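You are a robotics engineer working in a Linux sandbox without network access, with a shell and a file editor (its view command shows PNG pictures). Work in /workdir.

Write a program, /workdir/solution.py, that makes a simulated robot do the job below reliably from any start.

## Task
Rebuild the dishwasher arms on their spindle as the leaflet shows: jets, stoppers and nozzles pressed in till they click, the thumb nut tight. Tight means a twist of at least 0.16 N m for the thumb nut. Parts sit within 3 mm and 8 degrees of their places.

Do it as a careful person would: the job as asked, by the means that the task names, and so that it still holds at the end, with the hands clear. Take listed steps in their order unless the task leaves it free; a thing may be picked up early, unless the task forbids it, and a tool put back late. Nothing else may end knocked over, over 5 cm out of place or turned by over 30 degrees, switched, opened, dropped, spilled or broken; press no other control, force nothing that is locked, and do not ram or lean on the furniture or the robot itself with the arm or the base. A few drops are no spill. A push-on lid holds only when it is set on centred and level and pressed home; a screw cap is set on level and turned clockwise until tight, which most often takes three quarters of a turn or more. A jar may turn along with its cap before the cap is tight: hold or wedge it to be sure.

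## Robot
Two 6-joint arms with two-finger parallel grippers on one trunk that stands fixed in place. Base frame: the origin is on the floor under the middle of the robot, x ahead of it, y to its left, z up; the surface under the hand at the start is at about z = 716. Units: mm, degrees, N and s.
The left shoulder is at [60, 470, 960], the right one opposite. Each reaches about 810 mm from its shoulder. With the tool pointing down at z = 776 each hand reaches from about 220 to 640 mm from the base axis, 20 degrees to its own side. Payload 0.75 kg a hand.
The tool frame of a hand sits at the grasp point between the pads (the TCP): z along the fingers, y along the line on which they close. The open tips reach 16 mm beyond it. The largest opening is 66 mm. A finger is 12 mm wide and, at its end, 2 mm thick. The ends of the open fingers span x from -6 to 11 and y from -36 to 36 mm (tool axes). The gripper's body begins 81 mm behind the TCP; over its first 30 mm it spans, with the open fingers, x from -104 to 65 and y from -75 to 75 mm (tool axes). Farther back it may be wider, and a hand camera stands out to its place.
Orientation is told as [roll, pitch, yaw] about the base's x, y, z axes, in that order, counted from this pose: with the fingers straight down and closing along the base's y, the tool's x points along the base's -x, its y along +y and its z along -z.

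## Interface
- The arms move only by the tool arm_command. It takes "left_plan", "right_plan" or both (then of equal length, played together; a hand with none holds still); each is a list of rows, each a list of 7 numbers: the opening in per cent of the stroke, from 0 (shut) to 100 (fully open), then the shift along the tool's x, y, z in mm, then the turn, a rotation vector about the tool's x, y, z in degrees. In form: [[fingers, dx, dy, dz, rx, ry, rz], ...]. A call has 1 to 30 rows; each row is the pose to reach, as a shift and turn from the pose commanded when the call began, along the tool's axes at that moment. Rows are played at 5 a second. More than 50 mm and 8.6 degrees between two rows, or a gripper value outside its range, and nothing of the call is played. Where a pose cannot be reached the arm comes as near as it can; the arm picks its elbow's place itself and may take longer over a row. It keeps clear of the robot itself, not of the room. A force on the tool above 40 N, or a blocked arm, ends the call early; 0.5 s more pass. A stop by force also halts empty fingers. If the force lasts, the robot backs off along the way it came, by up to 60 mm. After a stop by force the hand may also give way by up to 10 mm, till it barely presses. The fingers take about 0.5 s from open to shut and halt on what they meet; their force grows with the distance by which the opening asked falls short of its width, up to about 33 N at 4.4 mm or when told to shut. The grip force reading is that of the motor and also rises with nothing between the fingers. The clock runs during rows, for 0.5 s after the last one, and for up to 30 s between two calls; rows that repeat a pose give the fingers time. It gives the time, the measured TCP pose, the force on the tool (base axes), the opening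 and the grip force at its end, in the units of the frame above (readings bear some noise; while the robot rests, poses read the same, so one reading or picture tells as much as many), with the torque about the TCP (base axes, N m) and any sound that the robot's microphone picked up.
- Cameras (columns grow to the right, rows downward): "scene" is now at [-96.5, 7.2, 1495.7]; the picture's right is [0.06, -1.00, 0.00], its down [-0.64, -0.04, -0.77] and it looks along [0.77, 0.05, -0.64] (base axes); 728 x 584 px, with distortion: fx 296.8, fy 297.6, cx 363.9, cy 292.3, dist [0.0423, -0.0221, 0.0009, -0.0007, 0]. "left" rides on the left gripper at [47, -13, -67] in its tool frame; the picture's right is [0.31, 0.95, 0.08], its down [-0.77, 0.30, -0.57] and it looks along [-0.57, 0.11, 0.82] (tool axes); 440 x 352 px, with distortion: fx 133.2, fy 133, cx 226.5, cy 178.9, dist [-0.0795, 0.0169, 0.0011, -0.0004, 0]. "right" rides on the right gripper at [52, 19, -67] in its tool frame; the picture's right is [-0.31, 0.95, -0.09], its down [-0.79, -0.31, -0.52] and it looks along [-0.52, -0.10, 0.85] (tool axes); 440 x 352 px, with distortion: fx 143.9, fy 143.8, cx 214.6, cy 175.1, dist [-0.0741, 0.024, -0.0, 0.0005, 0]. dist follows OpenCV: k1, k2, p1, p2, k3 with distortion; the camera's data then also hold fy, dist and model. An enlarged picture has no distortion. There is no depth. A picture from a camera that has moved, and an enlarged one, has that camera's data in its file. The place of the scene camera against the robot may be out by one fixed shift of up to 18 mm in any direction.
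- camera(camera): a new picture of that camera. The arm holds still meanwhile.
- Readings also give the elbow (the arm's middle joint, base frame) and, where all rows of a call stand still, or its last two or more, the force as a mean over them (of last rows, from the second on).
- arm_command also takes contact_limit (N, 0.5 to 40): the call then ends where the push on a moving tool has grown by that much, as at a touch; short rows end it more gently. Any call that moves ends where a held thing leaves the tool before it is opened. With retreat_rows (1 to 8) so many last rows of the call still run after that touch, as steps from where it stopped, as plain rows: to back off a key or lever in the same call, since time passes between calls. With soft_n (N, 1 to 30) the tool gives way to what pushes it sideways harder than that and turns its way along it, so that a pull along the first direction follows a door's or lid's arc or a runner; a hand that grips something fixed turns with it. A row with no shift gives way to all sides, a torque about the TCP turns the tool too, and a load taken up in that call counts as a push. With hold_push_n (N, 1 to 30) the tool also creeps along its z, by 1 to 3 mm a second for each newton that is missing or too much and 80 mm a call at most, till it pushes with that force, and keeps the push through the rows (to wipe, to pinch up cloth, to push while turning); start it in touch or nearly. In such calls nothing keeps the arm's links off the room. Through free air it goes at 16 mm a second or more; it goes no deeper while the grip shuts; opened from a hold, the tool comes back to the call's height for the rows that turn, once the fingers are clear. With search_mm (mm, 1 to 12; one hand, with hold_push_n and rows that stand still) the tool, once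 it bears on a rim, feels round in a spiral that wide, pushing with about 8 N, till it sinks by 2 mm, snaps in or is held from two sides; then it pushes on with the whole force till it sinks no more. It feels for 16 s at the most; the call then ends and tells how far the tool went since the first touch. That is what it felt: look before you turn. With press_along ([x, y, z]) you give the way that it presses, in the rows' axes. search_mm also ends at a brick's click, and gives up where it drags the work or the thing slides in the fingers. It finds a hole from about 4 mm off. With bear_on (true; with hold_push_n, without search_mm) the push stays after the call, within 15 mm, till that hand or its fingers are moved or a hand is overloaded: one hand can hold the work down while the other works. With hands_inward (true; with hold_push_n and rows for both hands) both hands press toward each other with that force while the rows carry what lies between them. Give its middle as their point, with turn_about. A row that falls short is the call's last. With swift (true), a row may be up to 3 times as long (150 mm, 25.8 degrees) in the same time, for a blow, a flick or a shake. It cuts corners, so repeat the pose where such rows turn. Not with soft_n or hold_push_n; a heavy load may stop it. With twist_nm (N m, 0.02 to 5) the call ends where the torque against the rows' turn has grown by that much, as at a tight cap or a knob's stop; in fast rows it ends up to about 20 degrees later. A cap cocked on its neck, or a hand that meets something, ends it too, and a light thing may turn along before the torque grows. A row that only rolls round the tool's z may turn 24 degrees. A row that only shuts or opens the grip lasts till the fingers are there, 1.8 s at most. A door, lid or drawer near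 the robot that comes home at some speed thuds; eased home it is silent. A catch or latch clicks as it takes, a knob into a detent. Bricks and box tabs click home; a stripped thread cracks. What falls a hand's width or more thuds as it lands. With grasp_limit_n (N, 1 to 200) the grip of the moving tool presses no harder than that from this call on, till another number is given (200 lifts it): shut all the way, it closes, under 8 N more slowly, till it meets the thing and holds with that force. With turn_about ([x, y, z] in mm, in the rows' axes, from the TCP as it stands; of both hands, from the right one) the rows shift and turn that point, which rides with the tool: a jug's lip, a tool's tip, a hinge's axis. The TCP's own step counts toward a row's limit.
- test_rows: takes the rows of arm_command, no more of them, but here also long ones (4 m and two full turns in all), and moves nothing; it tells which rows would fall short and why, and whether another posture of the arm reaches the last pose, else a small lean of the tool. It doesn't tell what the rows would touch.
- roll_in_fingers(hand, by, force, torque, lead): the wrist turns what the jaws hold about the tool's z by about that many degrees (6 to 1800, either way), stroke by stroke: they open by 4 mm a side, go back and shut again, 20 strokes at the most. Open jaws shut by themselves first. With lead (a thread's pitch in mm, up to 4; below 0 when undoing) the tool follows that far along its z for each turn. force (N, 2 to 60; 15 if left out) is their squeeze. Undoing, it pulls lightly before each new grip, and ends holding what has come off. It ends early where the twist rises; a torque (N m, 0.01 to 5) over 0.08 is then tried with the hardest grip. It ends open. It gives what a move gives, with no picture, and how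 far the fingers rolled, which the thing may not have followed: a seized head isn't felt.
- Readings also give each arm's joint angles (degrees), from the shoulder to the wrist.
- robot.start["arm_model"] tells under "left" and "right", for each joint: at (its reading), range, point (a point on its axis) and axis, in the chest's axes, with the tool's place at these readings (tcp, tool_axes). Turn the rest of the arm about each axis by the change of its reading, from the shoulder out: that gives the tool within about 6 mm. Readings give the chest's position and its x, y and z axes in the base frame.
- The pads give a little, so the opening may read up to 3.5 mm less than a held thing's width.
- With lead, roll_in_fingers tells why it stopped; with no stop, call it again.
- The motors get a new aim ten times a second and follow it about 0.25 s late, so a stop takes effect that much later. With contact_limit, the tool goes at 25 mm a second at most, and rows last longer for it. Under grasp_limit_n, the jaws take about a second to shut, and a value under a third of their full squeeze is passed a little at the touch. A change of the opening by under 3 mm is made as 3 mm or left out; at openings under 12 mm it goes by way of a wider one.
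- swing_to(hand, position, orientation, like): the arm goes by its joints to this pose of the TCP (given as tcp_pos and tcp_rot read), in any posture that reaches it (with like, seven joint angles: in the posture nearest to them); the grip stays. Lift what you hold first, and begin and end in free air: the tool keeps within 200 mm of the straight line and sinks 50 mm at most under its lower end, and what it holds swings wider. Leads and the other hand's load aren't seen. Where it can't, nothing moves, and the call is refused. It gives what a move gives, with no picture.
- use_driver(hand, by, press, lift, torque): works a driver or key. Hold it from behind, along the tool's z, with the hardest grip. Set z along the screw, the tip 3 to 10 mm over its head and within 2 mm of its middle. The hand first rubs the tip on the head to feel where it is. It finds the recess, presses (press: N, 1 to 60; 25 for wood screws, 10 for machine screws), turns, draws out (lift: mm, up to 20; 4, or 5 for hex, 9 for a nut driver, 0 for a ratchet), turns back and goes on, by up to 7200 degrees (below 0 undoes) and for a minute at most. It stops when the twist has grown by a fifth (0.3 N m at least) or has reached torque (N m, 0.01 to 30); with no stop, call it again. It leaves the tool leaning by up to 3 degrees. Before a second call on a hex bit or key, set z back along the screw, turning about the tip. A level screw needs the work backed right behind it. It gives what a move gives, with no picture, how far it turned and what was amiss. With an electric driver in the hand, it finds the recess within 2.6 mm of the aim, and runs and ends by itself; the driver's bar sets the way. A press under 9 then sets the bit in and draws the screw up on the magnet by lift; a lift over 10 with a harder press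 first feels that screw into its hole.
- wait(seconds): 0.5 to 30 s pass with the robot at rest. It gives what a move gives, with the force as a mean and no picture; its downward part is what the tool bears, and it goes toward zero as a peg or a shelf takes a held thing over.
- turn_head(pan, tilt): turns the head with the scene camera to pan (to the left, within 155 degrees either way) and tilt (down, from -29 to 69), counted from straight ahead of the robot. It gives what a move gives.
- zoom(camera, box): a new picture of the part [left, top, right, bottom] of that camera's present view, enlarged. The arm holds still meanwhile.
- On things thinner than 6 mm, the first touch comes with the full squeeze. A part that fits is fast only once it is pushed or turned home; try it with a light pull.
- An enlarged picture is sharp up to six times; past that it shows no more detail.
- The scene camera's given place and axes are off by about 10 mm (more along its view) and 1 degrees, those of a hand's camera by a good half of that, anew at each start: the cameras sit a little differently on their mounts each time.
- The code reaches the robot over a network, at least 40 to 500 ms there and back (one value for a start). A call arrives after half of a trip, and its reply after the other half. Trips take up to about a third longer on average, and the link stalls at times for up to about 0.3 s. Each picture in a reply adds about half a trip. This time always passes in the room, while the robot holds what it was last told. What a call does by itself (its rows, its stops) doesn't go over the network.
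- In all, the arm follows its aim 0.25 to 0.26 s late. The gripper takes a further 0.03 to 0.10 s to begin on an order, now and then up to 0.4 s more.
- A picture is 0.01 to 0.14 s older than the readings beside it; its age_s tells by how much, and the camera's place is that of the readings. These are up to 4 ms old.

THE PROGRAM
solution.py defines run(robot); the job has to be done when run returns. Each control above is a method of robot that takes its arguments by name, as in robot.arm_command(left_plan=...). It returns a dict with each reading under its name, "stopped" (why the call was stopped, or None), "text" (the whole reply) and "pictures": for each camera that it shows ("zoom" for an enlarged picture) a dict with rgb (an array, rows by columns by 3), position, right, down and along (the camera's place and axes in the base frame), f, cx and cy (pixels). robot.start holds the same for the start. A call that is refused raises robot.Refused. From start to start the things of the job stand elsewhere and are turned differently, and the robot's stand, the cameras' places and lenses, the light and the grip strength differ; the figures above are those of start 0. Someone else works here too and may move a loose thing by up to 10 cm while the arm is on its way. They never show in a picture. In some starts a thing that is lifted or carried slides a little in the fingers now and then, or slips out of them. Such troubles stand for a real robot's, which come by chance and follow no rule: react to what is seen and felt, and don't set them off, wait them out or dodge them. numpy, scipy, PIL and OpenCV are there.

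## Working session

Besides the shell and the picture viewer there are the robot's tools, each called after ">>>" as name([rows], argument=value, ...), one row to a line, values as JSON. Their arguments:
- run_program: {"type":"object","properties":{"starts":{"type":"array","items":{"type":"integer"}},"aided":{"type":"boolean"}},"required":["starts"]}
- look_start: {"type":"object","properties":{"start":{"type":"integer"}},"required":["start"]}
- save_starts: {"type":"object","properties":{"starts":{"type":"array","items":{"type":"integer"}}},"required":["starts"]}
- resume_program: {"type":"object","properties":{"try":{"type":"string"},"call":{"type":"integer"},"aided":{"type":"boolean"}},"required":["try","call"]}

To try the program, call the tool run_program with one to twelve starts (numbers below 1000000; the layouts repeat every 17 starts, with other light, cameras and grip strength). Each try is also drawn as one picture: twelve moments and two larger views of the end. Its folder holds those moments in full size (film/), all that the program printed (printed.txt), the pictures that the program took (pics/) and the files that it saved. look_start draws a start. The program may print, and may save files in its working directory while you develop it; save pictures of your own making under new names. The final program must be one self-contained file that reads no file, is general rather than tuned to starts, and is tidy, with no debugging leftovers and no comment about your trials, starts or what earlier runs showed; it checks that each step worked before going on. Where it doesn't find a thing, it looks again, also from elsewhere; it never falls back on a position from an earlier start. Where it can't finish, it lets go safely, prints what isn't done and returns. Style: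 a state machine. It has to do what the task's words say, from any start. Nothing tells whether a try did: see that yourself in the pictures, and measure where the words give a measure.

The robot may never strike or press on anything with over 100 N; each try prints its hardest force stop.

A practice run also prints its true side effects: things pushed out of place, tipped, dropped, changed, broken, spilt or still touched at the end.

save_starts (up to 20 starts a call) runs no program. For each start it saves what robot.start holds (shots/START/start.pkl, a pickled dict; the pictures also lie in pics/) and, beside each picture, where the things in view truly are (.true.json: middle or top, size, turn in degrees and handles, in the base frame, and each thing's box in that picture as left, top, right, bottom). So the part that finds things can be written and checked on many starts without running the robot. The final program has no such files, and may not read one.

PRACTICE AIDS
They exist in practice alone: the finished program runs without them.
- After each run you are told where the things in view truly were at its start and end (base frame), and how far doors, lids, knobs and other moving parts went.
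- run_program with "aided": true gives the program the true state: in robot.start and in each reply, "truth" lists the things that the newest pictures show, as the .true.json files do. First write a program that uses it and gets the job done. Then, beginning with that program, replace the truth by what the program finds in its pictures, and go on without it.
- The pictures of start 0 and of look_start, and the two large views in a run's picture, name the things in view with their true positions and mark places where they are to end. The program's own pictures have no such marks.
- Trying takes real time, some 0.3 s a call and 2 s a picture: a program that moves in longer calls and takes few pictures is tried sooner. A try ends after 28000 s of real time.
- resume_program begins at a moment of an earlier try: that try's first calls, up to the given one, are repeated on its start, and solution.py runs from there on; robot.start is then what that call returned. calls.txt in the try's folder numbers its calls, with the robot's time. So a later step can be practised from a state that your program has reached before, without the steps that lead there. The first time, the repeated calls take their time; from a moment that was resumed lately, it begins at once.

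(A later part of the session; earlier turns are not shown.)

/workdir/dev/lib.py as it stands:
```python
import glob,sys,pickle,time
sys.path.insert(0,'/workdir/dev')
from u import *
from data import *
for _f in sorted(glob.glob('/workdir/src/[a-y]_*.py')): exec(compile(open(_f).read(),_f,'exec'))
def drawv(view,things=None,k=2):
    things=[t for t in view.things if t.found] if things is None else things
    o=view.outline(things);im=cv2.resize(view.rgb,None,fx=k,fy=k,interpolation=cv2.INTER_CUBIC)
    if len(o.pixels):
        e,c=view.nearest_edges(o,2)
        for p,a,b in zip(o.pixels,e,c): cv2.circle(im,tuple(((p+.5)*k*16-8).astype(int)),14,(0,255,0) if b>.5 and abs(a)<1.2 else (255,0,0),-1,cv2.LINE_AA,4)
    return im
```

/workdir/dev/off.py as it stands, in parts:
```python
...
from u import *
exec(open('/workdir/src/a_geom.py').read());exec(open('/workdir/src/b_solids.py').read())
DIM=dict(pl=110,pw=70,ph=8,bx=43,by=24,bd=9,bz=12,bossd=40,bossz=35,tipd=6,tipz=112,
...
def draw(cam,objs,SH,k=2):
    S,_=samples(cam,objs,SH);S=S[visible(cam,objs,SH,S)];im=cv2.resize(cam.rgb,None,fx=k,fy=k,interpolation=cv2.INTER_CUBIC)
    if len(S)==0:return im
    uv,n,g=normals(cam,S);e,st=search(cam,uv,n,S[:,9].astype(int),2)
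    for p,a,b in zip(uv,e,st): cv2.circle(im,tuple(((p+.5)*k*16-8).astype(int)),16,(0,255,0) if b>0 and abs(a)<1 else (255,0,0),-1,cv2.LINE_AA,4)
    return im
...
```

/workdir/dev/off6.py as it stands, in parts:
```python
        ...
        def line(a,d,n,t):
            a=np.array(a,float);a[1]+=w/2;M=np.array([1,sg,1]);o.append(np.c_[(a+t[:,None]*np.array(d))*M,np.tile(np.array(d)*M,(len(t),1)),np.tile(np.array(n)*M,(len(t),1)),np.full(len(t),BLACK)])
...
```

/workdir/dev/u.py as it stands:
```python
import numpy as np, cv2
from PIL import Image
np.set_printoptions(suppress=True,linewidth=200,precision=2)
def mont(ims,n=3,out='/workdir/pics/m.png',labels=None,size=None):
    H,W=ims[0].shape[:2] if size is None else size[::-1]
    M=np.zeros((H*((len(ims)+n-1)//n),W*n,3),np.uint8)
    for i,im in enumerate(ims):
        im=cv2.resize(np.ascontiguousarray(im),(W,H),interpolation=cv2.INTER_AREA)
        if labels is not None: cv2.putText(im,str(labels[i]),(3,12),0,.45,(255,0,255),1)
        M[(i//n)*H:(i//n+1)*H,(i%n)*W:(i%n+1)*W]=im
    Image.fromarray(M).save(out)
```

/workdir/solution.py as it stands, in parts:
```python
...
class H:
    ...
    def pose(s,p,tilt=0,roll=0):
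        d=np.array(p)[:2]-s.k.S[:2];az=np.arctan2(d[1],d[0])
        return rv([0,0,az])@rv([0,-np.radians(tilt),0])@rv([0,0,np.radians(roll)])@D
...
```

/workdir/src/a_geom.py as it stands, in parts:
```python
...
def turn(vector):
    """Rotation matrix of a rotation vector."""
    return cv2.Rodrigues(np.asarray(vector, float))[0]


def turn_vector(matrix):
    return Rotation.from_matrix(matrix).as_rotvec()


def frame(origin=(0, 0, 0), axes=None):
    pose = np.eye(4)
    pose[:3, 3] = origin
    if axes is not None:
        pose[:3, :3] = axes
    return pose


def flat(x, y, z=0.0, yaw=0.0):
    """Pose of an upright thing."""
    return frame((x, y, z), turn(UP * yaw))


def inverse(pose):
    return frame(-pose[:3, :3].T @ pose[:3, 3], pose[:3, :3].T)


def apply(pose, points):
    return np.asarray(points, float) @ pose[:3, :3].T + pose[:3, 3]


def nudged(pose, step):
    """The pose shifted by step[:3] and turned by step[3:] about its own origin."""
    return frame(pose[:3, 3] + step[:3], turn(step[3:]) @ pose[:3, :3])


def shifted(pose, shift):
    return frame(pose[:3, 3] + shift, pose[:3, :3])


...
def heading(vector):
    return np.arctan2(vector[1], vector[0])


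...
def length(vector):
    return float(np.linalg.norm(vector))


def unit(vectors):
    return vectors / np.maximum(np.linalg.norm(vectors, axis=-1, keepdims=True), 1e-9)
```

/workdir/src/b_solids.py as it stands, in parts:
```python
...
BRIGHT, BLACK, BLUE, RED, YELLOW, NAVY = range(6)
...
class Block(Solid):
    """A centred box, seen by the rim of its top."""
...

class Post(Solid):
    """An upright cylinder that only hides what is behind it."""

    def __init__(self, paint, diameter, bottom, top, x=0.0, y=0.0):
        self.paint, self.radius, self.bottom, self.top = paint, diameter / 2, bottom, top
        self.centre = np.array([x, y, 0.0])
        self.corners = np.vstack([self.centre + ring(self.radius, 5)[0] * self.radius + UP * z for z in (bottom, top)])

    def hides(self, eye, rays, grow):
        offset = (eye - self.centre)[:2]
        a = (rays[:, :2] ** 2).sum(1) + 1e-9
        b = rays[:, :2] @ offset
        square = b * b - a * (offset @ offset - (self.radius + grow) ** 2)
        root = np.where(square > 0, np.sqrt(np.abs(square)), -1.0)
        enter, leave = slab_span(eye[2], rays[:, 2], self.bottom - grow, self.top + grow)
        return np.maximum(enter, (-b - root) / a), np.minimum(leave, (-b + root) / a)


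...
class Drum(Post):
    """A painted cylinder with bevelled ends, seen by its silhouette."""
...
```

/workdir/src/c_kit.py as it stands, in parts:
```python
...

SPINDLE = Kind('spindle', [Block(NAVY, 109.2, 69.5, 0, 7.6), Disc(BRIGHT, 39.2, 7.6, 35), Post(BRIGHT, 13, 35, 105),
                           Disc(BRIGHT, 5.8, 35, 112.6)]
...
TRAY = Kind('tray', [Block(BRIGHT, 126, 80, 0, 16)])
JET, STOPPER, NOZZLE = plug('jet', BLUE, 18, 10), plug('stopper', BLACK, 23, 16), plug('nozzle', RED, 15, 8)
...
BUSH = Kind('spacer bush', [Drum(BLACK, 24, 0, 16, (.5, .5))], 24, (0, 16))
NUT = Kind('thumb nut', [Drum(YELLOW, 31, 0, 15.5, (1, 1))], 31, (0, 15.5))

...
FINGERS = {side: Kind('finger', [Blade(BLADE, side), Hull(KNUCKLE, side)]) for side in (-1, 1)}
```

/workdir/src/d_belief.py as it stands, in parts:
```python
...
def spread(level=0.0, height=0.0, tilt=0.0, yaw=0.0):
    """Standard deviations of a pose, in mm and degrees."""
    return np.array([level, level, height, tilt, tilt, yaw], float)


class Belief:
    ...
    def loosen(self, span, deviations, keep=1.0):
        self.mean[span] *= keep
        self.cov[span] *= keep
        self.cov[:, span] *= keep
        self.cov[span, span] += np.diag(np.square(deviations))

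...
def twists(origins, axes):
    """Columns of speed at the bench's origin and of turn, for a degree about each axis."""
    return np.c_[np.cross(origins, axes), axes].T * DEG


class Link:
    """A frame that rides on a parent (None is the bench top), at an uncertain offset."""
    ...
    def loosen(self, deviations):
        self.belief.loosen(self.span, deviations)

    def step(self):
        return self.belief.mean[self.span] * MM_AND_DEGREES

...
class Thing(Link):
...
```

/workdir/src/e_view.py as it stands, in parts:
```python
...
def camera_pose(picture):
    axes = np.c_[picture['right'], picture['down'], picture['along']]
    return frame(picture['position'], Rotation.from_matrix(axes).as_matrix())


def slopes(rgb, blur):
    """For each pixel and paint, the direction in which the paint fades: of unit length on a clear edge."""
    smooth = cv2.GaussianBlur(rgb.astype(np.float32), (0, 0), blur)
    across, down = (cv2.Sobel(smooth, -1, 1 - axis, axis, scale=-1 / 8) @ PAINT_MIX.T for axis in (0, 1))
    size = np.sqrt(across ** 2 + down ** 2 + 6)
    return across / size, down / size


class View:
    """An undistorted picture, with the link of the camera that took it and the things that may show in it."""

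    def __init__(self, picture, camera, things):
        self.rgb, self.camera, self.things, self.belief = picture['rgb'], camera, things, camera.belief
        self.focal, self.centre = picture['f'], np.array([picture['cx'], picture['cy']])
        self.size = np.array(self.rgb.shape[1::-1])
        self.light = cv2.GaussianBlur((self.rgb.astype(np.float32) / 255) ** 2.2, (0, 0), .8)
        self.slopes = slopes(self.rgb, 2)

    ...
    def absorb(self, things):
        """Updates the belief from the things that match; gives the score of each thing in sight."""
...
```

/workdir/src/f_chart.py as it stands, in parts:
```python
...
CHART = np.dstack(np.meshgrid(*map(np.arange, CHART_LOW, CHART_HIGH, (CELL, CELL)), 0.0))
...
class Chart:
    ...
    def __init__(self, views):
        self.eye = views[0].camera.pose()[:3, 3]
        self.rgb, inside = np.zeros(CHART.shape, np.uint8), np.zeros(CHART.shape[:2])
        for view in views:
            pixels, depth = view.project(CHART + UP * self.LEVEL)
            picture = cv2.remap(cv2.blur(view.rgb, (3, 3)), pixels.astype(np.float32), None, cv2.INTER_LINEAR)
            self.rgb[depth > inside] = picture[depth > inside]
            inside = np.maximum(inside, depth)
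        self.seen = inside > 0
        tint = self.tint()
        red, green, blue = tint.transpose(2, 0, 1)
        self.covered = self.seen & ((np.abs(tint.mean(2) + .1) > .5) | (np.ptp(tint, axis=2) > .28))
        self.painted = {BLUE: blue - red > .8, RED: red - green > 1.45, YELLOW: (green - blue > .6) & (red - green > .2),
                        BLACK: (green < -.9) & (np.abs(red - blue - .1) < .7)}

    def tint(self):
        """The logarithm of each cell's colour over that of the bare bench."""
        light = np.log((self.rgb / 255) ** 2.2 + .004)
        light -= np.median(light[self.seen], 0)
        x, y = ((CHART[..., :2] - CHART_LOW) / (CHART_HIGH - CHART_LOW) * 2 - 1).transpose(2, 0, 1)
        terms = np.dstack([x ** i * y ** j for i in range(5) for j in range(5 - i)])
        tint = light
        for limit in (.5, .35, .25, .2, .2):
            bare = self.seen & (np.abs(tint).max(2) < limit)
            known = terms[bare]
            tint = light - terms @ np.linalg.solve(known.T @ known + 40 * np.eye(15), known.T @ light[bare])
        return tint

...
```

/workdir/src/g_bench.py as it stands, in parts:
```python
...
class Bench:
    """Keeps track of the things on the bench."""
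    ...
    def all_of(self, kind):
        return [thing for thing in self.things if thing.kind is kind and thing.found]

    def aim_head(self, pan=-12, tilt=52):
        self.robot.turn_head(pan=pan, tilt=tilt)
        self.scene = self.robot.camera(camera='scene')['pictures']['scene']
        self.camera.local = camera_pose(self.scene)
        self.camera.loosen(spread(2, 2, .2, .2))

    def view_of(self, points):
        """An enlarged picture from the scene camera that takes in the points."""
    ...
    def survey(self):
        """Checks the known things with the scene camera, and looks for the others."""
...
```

View /workdir/pics/m.png

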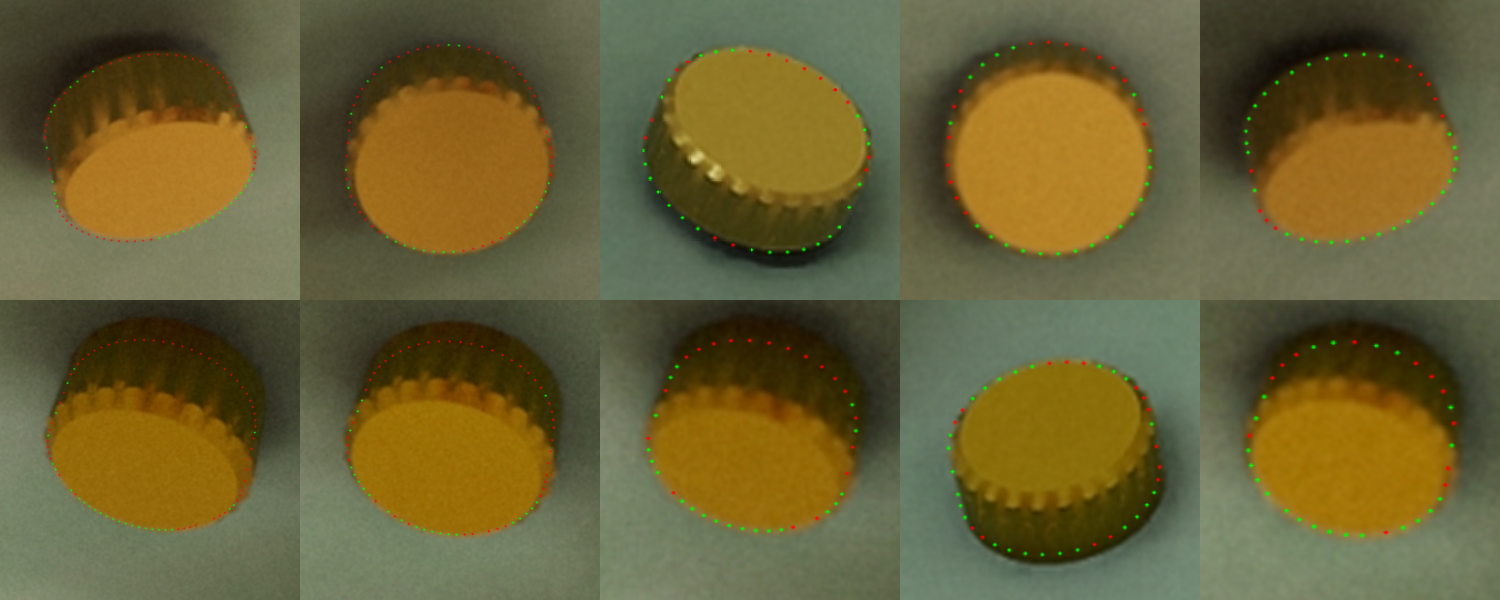

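```bash
cd /workdir/src; python3 - <<'E'
s=open('b_solids.py').read()
s=s.replace('''class Post(Solid):''','''class Slab(Block):
    """A painted box, seen by its silhouette."""

    def outline(self, eye, spacing):
        return [(points - UP * (self.high - self.low) * ((eye - points[0]) @ outward[0] > 0), tangents, outward)
                for points, tangents, outward in super().outline(eye, spacing)]


class Post(Solid):''')
open('b_solids.py','w').write(s)
s=open('c_kit.py').read()
s=s.replace("Block(NAVY, 109.2, 69.5, 0, 7.6)","Slab(NAVY, 109.5, 69.5, .3, 7.7)").replace("Drum(YELLOW, 31, 0, 15.5, (1, 1))], 31, (0, 15.5)","Drum(YELLOW, 31, 3, 16, (.3, 1))], 31, (3, 16)")
open('c_kit.py','w').write(s)
s=open('e_view.py').read()
s=s.replace('''class View:''','''def balanced(rgb):
    """The picture without its cast toward red or blue."""
    pixels = rgb[::4, ::4].reshape(-1, 3) + 1.0
    red, _, blue = pixels[pixels[:, 1] >= np.median(pixels[:, 1])].T
    return (rgb * np.median(red / blue) ** np.array([-.5, 0, .5])).astype(np.float32)


class View:''')
s=s.replace("self.rgb, self.camera, self.things, self.belief = picture['rgb'], camera","self.rgb, self.camera, self.things, self.belief = balanced(picture['rgb']), camera")
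s=s.replace("(self.rgb.astype(np.float32) / 255)","(self.rgb / 255)").replace("rgb.astype(np.float32), (0, 0), blur","rgb, (0, 0), blur")
open('e_view.py','w').write(s)
s=open('f_chart.py').read()
s=s.replace("np.zeros(CHART.shape, np.uint8), np","np.zeros(CHART.shape, np.float32), np")
open('f_chart.py','w').write(s)
s=open('../dev/lib.py').read()
s=s.replace("cv2.resize(view.rgb,","cv2.resize(view.rgb.clip(0,255).astype(np.uint8),")
open('../dev/lib.py','w').write(s)
E
cat > h_hand.py <<'E'
# ---------------------------------------------------------------- arms and hands

JOINT_AXES = np.array([UP, LEFT, LEFT, AHEAD, LEFT, AHEAD])
TOOL_AXES = turn(LEFT * np.pi / 2)
LINK_WEIGHTS = np.array([0, 8, 7, 0, 1, 7.5])                   # N
USUAL_POSTURE = np.array([0, -25, 50, 0, 65, 0]) * DEG
USUAL_TORQUES = np.array([0, 8, 3, 0, 0, 0])                    # N m
JOINT_DOUBTS = np.array([[2, 2.5, 2.5, 3.5, 3, 3],              # degrees
                         [0, .2, .3, .7, .7, 0],                # degrees per N m
                         [1.5, 1.5, 1.5, 1.5, 1.5, 1.5]])       # degrees per radian
HAND_PLAY = spread(.7, .7, .3, .3)
STROKE = 66
FINGERTIP = np.array([2.5, 0, 16])


class Chain:
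    """An ideal arm. Its angles are waist, shoulder, elbow, forearm roll, wrist bend and spin; at zero it points ahead."""

    def __init__(self, model, chest):
        joints = np.array([model['point'][1], model['point'][3], model['point'][5], model['tcp']]) + chest
        self.shoulder = joints[0]
        self.upper, self.fore, self.hand = np.linalg.norm(np.diff(joints, axis=0), axis=1)

    def forward(self, angles):
        """The tool's pose, the places of the joints and of the tool, and the joints' axes."""
        places, axes, rotation = [self.shoulder], [], np.eye(3)
        for angle, axis, link in zip(angles, JOINT_AXES, (0, self.upper, self.fore, 0, 0, self.hand)):
            rotation = rotation @ turn(axis * angle)
            axes.append(rotation @ axis)
            places.append(places[-1] + rotation[:, 0] * link)
        return frame(places[-1], rotation @ TOOL_AXES), np.array(places), np.array(axes)

    def angles(self, pose):
        wrist = pose[:3, 3] - pose[:3, 2] * self.hand - self.shoulder
        elbow = np.arccos(np.clip((wrist @ wrist - self.upper ** 2 - self.fore ** 2) / (2 * self.upper * self.fore), -1, 1))
        shoulder = -np.arcsin(unit(wrist)[2]) - np.arctan2(self.fore * np.sin(elbow), self.upper + self.fore * np.cos(elbow))
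        rest = (turn(UP * heading(wrist)) @ turn(LEFT * (shoulder + elbow))).T @ pose[:3, :3] @ TOOL_AXES.T
        return np.array([heading(wrist), shoulder, elbow, np.arctan2(rest[1, 0], -rest[2, 0]),
                         np.arccos(np.clip(rest[0, 0], -1, 1)), np.arctan2(rest[0, 1], rest[0, 2])])

    def error_terms(self, angles):
        """What each joint's error grows with: nothing, the weight that it bears, and its angle."""
        _, places, axes = self.forward(angles)
        middles = (places[:-1] + places[1:]) / 2
        torques = [-LINK_WEIGHTS[j:] @ np.cross(axes[j], middles[j:] - places[j])[:, 2] / 1000 for j in range(6)]
        return np.array([np.ones(6), torques - USUAL_TORQUES, angles - USUAL_POSTURE])


class Hand(Link):
    """A gripper. Its pose is the true one on the bench: that of the readings, put right by what its camera has seen."""

    def __init__(self, bench, name):
        belief, start = bench.belief, bench.robot.start
        super().__init__(belief, Link(belief, bench.base, frame(), spread(2, 2, .3, .1)), frame(), HAND_PLAY)
        self.bench, self.robot, self.name = bench, bench.robot, name
        self.chain = Chain(start['arm_model'][name], start['chest position'])
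        self.errors = belief.add(JOINT_DOUBTS.ravel())
        self.fingers = {side: Thing(belief, kind, self) for side, kind in FINGERS.items()}
        self.angles = USUAL_POSTURE
        self.opening = STROKE
        self.read(start)
        self.lens = start['pictures'][name]
        self.camera = Link(belief, self, inverse(self.reading) @ camera_pose(self.lens), spread(4, 5, .6, .6))

    def read(self, reply):
        axes = Rotation.from_euler('xyz', reply[self.name + '_tcp_rot'], degrees=True).as_matrix() @ FINGERS_DOWN
        self.note_pose(frame(reply[self.name + '_tcp_pos'], axes))
        self.width = reply[self.name + '_gripper_width']
        self.force = np.array(reply[self.name + '_wrist_force'])
        for side, finger in self.fingers.items():
            finger.local, finger.found = frame(LEFT * side * self.width / 2), True
        return reply

    def note_pose(self, reading):
        angles = self.chain.angles(reading)
        keep = np.exp(-length(angles - self.angles) / (30 * DEG))
        self.belief.loosen(self.span, HAND_PLAY * np.sqrt(1 - keep ** 2), keep)
        self.reading, self.angles, self.terms = reading, angles, self.chain.error_terms(angles)

    def joint_errors(self, terms):
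        return (self.belief.mean[self.errors].reshape(terms.shape) * terms).sum(0) * DEG

    def offset(self):
        return nudged(self.chain.forward(self.angles + self.joint_errors(self.terms))[0], self.step())

    def motion(self):
        motion, base = super().motion(), self.parent.pose()
        _, places, axes = self.chain.forward(self.angles + self.joint_errors(self.terms))
        joints = twists(apply(base, places[:-1]), axes @ base[:3, :3].T)
        motion[:, self.errors] = np.hstack([joints * term for term in self.terms])
        return motion

    def angles_for(self, target):
        """The angles that would be read with the tool truly at the target."""
        angles = true = self.chain.angles(nudged(inverse(self.parent.pose()) @ target, -self.step()))
        for _ in range(2):
            angles = true - self.joint_errors(self.chain.error_terms(angles))
        return angles

    def way(self, first, last, count):
        """Poses between two postures: along a straight line, turning as the joints would."""
        start, end = (self.chain.forward(angles)[0][:3, 3] for angles in (first, last))
        return [frame(start + share * (end - start), self.chain.forward(first + share * (last - first))[0][:3, :3])
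                for share in np.linspace(0, 1, count + 1)]

    def play(self, steps, **options):
        """Plays poses that are given from the present one."""
        rows = [np.r_[100 * self.opening / STROKE, step[:3, 3], turn_vector(step[:3, :3]) / DEG].tolist() for step in steps]
        return self.read(self.robot.arm_command(**{self.name + '_plan': rows}, **options))

    def move(self, target, stride=40, rests=0, **options):
        goal = self.angles_for(target)
        way = self.way(self.angles, goal, 10)
        steps = np.array([gap(after, before) for before, after in zip(way, way[1:])]) * 10
        count = int(max(length(steps[0, :3]) / stride, np.linalg.norm(steps[:, 3:], axis=1).max() / (8 * DEG))) + 1
        steps = [inverse(self.reading) @ pose for pose in self.way(self.angles, goal, count)[1:]]
        if count + rests <= 30:
            return self.play(steps + steps[-1:] * rests, **options)
        reply = self.play(steps[:20], **options)
        return reply if reply['stopped'] else self.move(target, stride, rests, **options)

    def open_to(self, opening, **options):
        self.opening = min(opening, STROKE)
        return self.play([frame()] * 2, **options)

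    def view(self, field=.9):
        """An enlarged picture about the fingertips; field is the tangent of half its width."""
        size = np.array(self.lens['rgb'].shape[1::-1])
        seen = apply(inverse(self.camera.offset()), FINGERTIP + UP * 10)
        half = size / 2 * min(2 * field * self.lens['f'] / size[0], .9)
        middle = np.clip(seen[:2] / seen[2] * self.lens['f'] + (self.lens['cx'], self.lens['cy']), half + 1, size - half - 1)
        picture = self.robot.zoom(camera=self.name, box=np.r_[middle - half, middle + half].tolist())['pictures']['zoom']
        self.note_pose(camera_pose(picture) @ inverse(self.camera.local))
        return View(picture, self.camera, self.bench.things + list(self.fingers.values()))

    def posed(self, tip, lean=0.0, swing=0.0):
        """The pose with the fingertips at a point, leaning outward, and swung about the vertical from the arm's line."""
        outward = heading(tip - apply(self.parent.pose(), self.chain.shoulder))
        return frame(tip, turn(UP * (outward + swing)) @ turn(-LEFT * lean) @ FINGERS_DOWN) @ frame(-FINGERTIP)

    def park(self):
        self.move(self.posed(apply(self.parent.pose(), self.chain.shoulder + (260, 0, 70))))


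E
cat > ../dev/debug.py <<'E'

# ================= development only
import pickle as _pk, traceback as _tb, time as _time
np.set_printoptions(suppress=True,linewidth=200,precision=2)
_LOG=[];_REC=[]
def log(*a):
    _LOG.append('[%d] '%len(_REC)+' '.join(str(x) for x in a))
def _strip(r):
    r=dict(r);r['pictures']={k:{a:b for a,b in v.items() if a!='rgb'} for k,v in (r.get('pictures') or {}).items()};return r
class _Spy:
    def __init__(s,robot): s._r=robot;s.start=robot.start;s.Refused=robot.Refused
    def __getattr__(s,n):
        def f(**kw):
            try:r=getattr(s._r,n)(**kw)
            except s.Refused as e:
                _REC.append((n,kw,str(e)));log('REFUSED',n,e);raise
            _REC.append((n,kw,_strip(r)))
            if n not in('zoom','camera'):
                h=kw.get('hand') or ('left' if 'left_plan' in kw else 'right');rows=kw.get(h+'_plan')
                extra={k:v for k,v in r.items() if k not in s.start and k!='truth'}
                log(n[:4],h[0],len(rows) if rows else '',np.round(rows[-1],1) if rows else '',{k:v for k,v in kw.items() if 'plan' not in k and k!='hand'} or '','->',r.get(h+'_tcp_pos'),'F',r.get(h+'_wrist_force'),'w',r.get(h+'_gripper_width'),'t',r.get('time_s'),r.get('stopped') or '',extra or '')
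            return r
        return f
_absorb=View.absorb
def _abs(self,things,*a,**k):
    before=self.camera.pose();sc=_absorb(self,things,*a,**k)
    log('   see',' '.join('%s:%.2f'%(t.kind.name.split()[0][:6],v) for t,v in sc.items()),'cam',gap(self.camera.pose(),before)/MM_AND_DEGREES)
    if '_HOOK' in globals():_HOOK(self,sc)
    return sc
View.absorb=_abs
_run=run
def run(robot):
    try:_run(_Spy(robot))
    except Exception:
        log(_tb.format_exc());print(_tb.format_exc()[-1500:])
    if '_HOOK' not in globals():
        open('log.txt','w').write('\n'.join(_LOG)+'\n');_pk.dump((robot.start,_REC),open('rec.pkl','wb'))
E
cat > ../dev/build.sh <<'E'
#!/bin/bash
# build.sh [final | dev | experiment.py]
cd /workdir
if [ "$1" = final ]; then cat src/[a-y]_*.py > solution.py
elif [ "$1" = dev ]; then cat src/[a-y]_*.py dev/debug.py > solution.py
else cat src/[a-y]_*.py "$1" dev/debug.py > solution.py; fi
python3 -m py_compile solution.py && wc -l solution.py
E
chmod +x ../dev/build.sh
cat > ../dev/replay.py <<'E'
# replay.py rundir [calls to draw...]: runs solution.py against the recorded replies
import os;os.environ['OPENBLAS_NUM_THREADS']='1'
import sys,pickle,glob,json
from u import *
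import lib
d=sys.argv[1];d=d if d[0]=='/' else '/workdir/runs/'+d
start,rec=pickle.load(open(d+'/rec.pkl','rb'));want=[int(a) for a in sys.argv[2:]]
files={n:iter(sorted((f for f in glob.glob(d+'/pics/*_%s.png'%n) if '/000_' not in f),key=lambda f:int(os.path.basename(f).split('_')[0]))) for n in('zoom','scene','left','right')}
class End(BaseException):pass
class Mock:
    class Refused(Exception):pass
    i=0
    def __getattr__(s,n):
        def f(**kw):
            if s.i>=len(rec) or (want and s.i>=max(want)):raise End()
            m,k,r=rec[s.i];s.i+=1
            if m!=n:print('diverged at',s.i,m,n);raise End()
            if isinstance(r,str):raise s.Refused(r)
            for c,p in r['pictures'].items():p['rgb']=np.array(Image.open(next(files[c])).convert('RGB'))
            return r
        return f
m=Mock();m.start=start;ims={}
def hook(view,sc):
    if m.i in want:ims[m.i]=lib.drawv(view)
G={'_HOOK':hook};exec(compile(open(os.environ.get('SOL','/workdir/solution.py')).read(),'solution.py','exec'),G)
if os.environ.get('PRE'):exec(open(os.environ['PRE']).read(),G)
try:G['run'](m)
except End:pass
open('/tmp/replay.txt','w').write('\n'.join(G['_LOG'])+'\n')
if ims:n=len(ims);mont(list(ims.values()),min(n,3),labels=list(ims),size=(880,702) if n<3 else (587,468))
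E
cat > ../dev/x1.py <<'E'
def run(robot):
    b=Bench(robot);L,R=Hand(b,'left'),Hand(b,'right')
    L.park();R.park();b.aim_head();b.survey()
    log([ (t.kind.name,t.pose()[:3,3].round(1).tolist()) for t in b.things if t.found])
    def look(h,field=.9):
        v=h.view(field);v.absorb(list(h.fingers.values()));return v.absorb([t for t in b.things if t.found])
    trays=sorted(b.all_of(TRAY),key=lambda t:t.pose()[1,3])
    for h,t in((R,trays[0]),(L,trays[1])):
        p=t.pose()[:3,3]
        for z,lean,sw,w in((110,0,0,60),(70,20,35,35),(60,0,-35,45)):
            h.opening=w;h.move(h.posed(p+UP*z,lean*DEG,sw*DEG),rests=1);look(h)
        log(h.name,b.belief.mean[h.errors],b.belief.mean[h.camera.span],b.belief.mean[b.base.span])
    L.park()
    # gripper from the side
    p=np.array([400,-120,230.]);eye=b.camera.pose()[:3,3];d=unit(p-eye);z=unit(np.cross(UP,d))
    R.opening=66;R.move(R.posed(p+[0,-200,0]))
    for ro in(0,90,-90):
        y=np.cross(z,d);T=frame(p,np.c_[d,y,z]@turn(UP*ro*DEG))
        log('angles',R.angles_for(T)/DEG)
        R.move(T);R.move(T,rests=1)
        v=b.view_of(apply(T,list(itertools.product((-110,110),(-110,110),(-230,30)))));v.things=list(R.fingers.values());v.absorb([])
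        _REC[-1][1]['pose']=inverse(R.pose())@b.camera.pose()
    R.move(R.posed(p+[0,-200,0]))
    # positioning and a pick
    jet=min(b.all_of(JET),key=lambda t:t.pose()[1,3])
    R.opening=34
    def goal(z):return R.posed(apply(jet.pose(),[0,0,12])+UP*z)
    for z in(70,35,20,20,20,12,6,2,0,0):
        R.move(goal(z),stride=15);e=gap(R.pose(),goal(z))/MM_AND_DEGREES;look(R);log('z',z,'err',e,'after look',gap(R.pose(),goal(z))/MM_AND_DEGREES)
    R.open_to(0)
    jet.put(R,inverse(R.pose())@jet.pose(),spread(1,1,3));look(R);log('held',jet.offset()[:3,3],jet.offset()[:3,2])
    R.move(shifted(R.pose(),UP*50),stride=10);jet.loosen(spread(.5,.5,2));look(R);log('held',jet.offset()[:3,3],jet.offset()[:3,2])
    spot=np.array([380,-200,0.])
    def goal(z):
        T=R.posed(spot);return shifted(T,spot+UP*z-apply(T,jet.offset()[:3,3]))
    for z in(60,25,10,5,2,1,0,-1,-2,-4):
        R.move(goal(z),stride=15);e=gap(R.pose(),goal(z))/MM_AND_DEGREES;jet.loosen(spread(.2,.2,1));look(R);log('z',z,'err',e,'after look',gap(R.pose(),goal(z))/MM_AND_DEGREES,jet.offset()[:3,3])
        if z in(25,0):b.view_of(np.array([spot]))
    R.move(goal(0))
    R.open_to(34);jet.put(None,flat(*jet.pose()[:2,3]),spread(2));look(R)
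    R.move(shifted(R.pose(),UP*60),stride=10);look(R);log(jet.pose()[:3,3])
E
cd ..; dev/build.sh dev/x1.py
```

```text
949 solution.py
```

>>> run_program(starts=[0])

```text
start 0: the program ran to its end; ended at 101 s after 87 calls; force stops 0; side effects: the hand isn't clear of arm jet1; picture: runs/010_start0/film.png
truly, at the start (base frame, mm): thrust washer middle [644.0, 125.0, 719.0], turned -57.0 degrees; wash arm middle [578.0, -95.0, 729.0], turned -99.0 degrees; spacer bush middle [511.0, 129.0, 724.0], turned -75.0 degrees; rinse arm middle [655.0, -119.0, 726.0], turned -96.0 degrees; wash jet middle [449.0, -437.0, 733.0], turned -52.0 degrees; wash jet middle [468.0, -397.0, 733.0], turned 75.0 degrees; wash jet middle [409.0, -418.0, 733.0], turned 62.0 degrees; wash jet middle [432.0, 196.0, 733.0], turned -122.0 degrees; wash jet middle [459.0, 139.0, 733.0], turned -38.0 degrees; wash jet middle [474.0, 181.0, 733.0], turned -157.0 degrees; clean-out stopper middle [375.0, 170.0, 733.0], turned 126.0 degrees; clean-out stopper middle [389.0, 211.0, 733.0], turned -65.0 degrees; rinse nozzle middle [368.0, -398.0, 733.0], turned 20.0 degrees; rinse nozzle middle [387.0, -359.0, 733.0], turned -50.0 degrees; rinse nozzle middle [417.0, 155.0, 733.0], turned -90.0 degrees; rinse nozzle middle [427.0, -378.0, 733.0], turned -61.0 degrees
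truly, at the end (base frame, mm): thrust washer middle [644.0, 125.0, 719.0], turned -57.0 degrees; wash arm middle [578.0, -95.0, 729.0], turned -99.0 degrees; spacer bush middle [511.0, 129.0, 724.0], turned -75.0 degrees; rinse arm middle [655.0, -119.0, 726.0], turned -96.0 degrees; wash jet middle [365.0, -167.0, 727.0], turned -9.0 degrees; wash jet middle [466.0, -397.0, 733.0], turned 74.0 degrees; wash jet middle [406.0, -416.0, 733.0], turned 61.0 degrees; wash jet middle [432.0, 196.0, 733.0], turned -122.0 degrees; wash jet middle [459.0, 139.0, 733.0], turned -38.0 degrees; wash jet middle [474.0, 181.0, 733.0], turned -157.0 degrees; clean-out stopper middle [375.0, 170.0, 733.0], turned 126.0 degrees; clean-out stopper middle [389.0, 211.0, 733.0], turned -65.0 degrees; rinse nozzle middle [366.0, -397.0, 733.0], turned 19.0 degrees; rinse nozzle middle [385.0, -357.0, 733.0], turned -51.0 degrees; rinse nozzle middle [417.0, 155.0, 733.0], turned -90.0 degrees; rinse nozzle middle [425.0, -377.0, 733.0], turned -62.0 degrees
```

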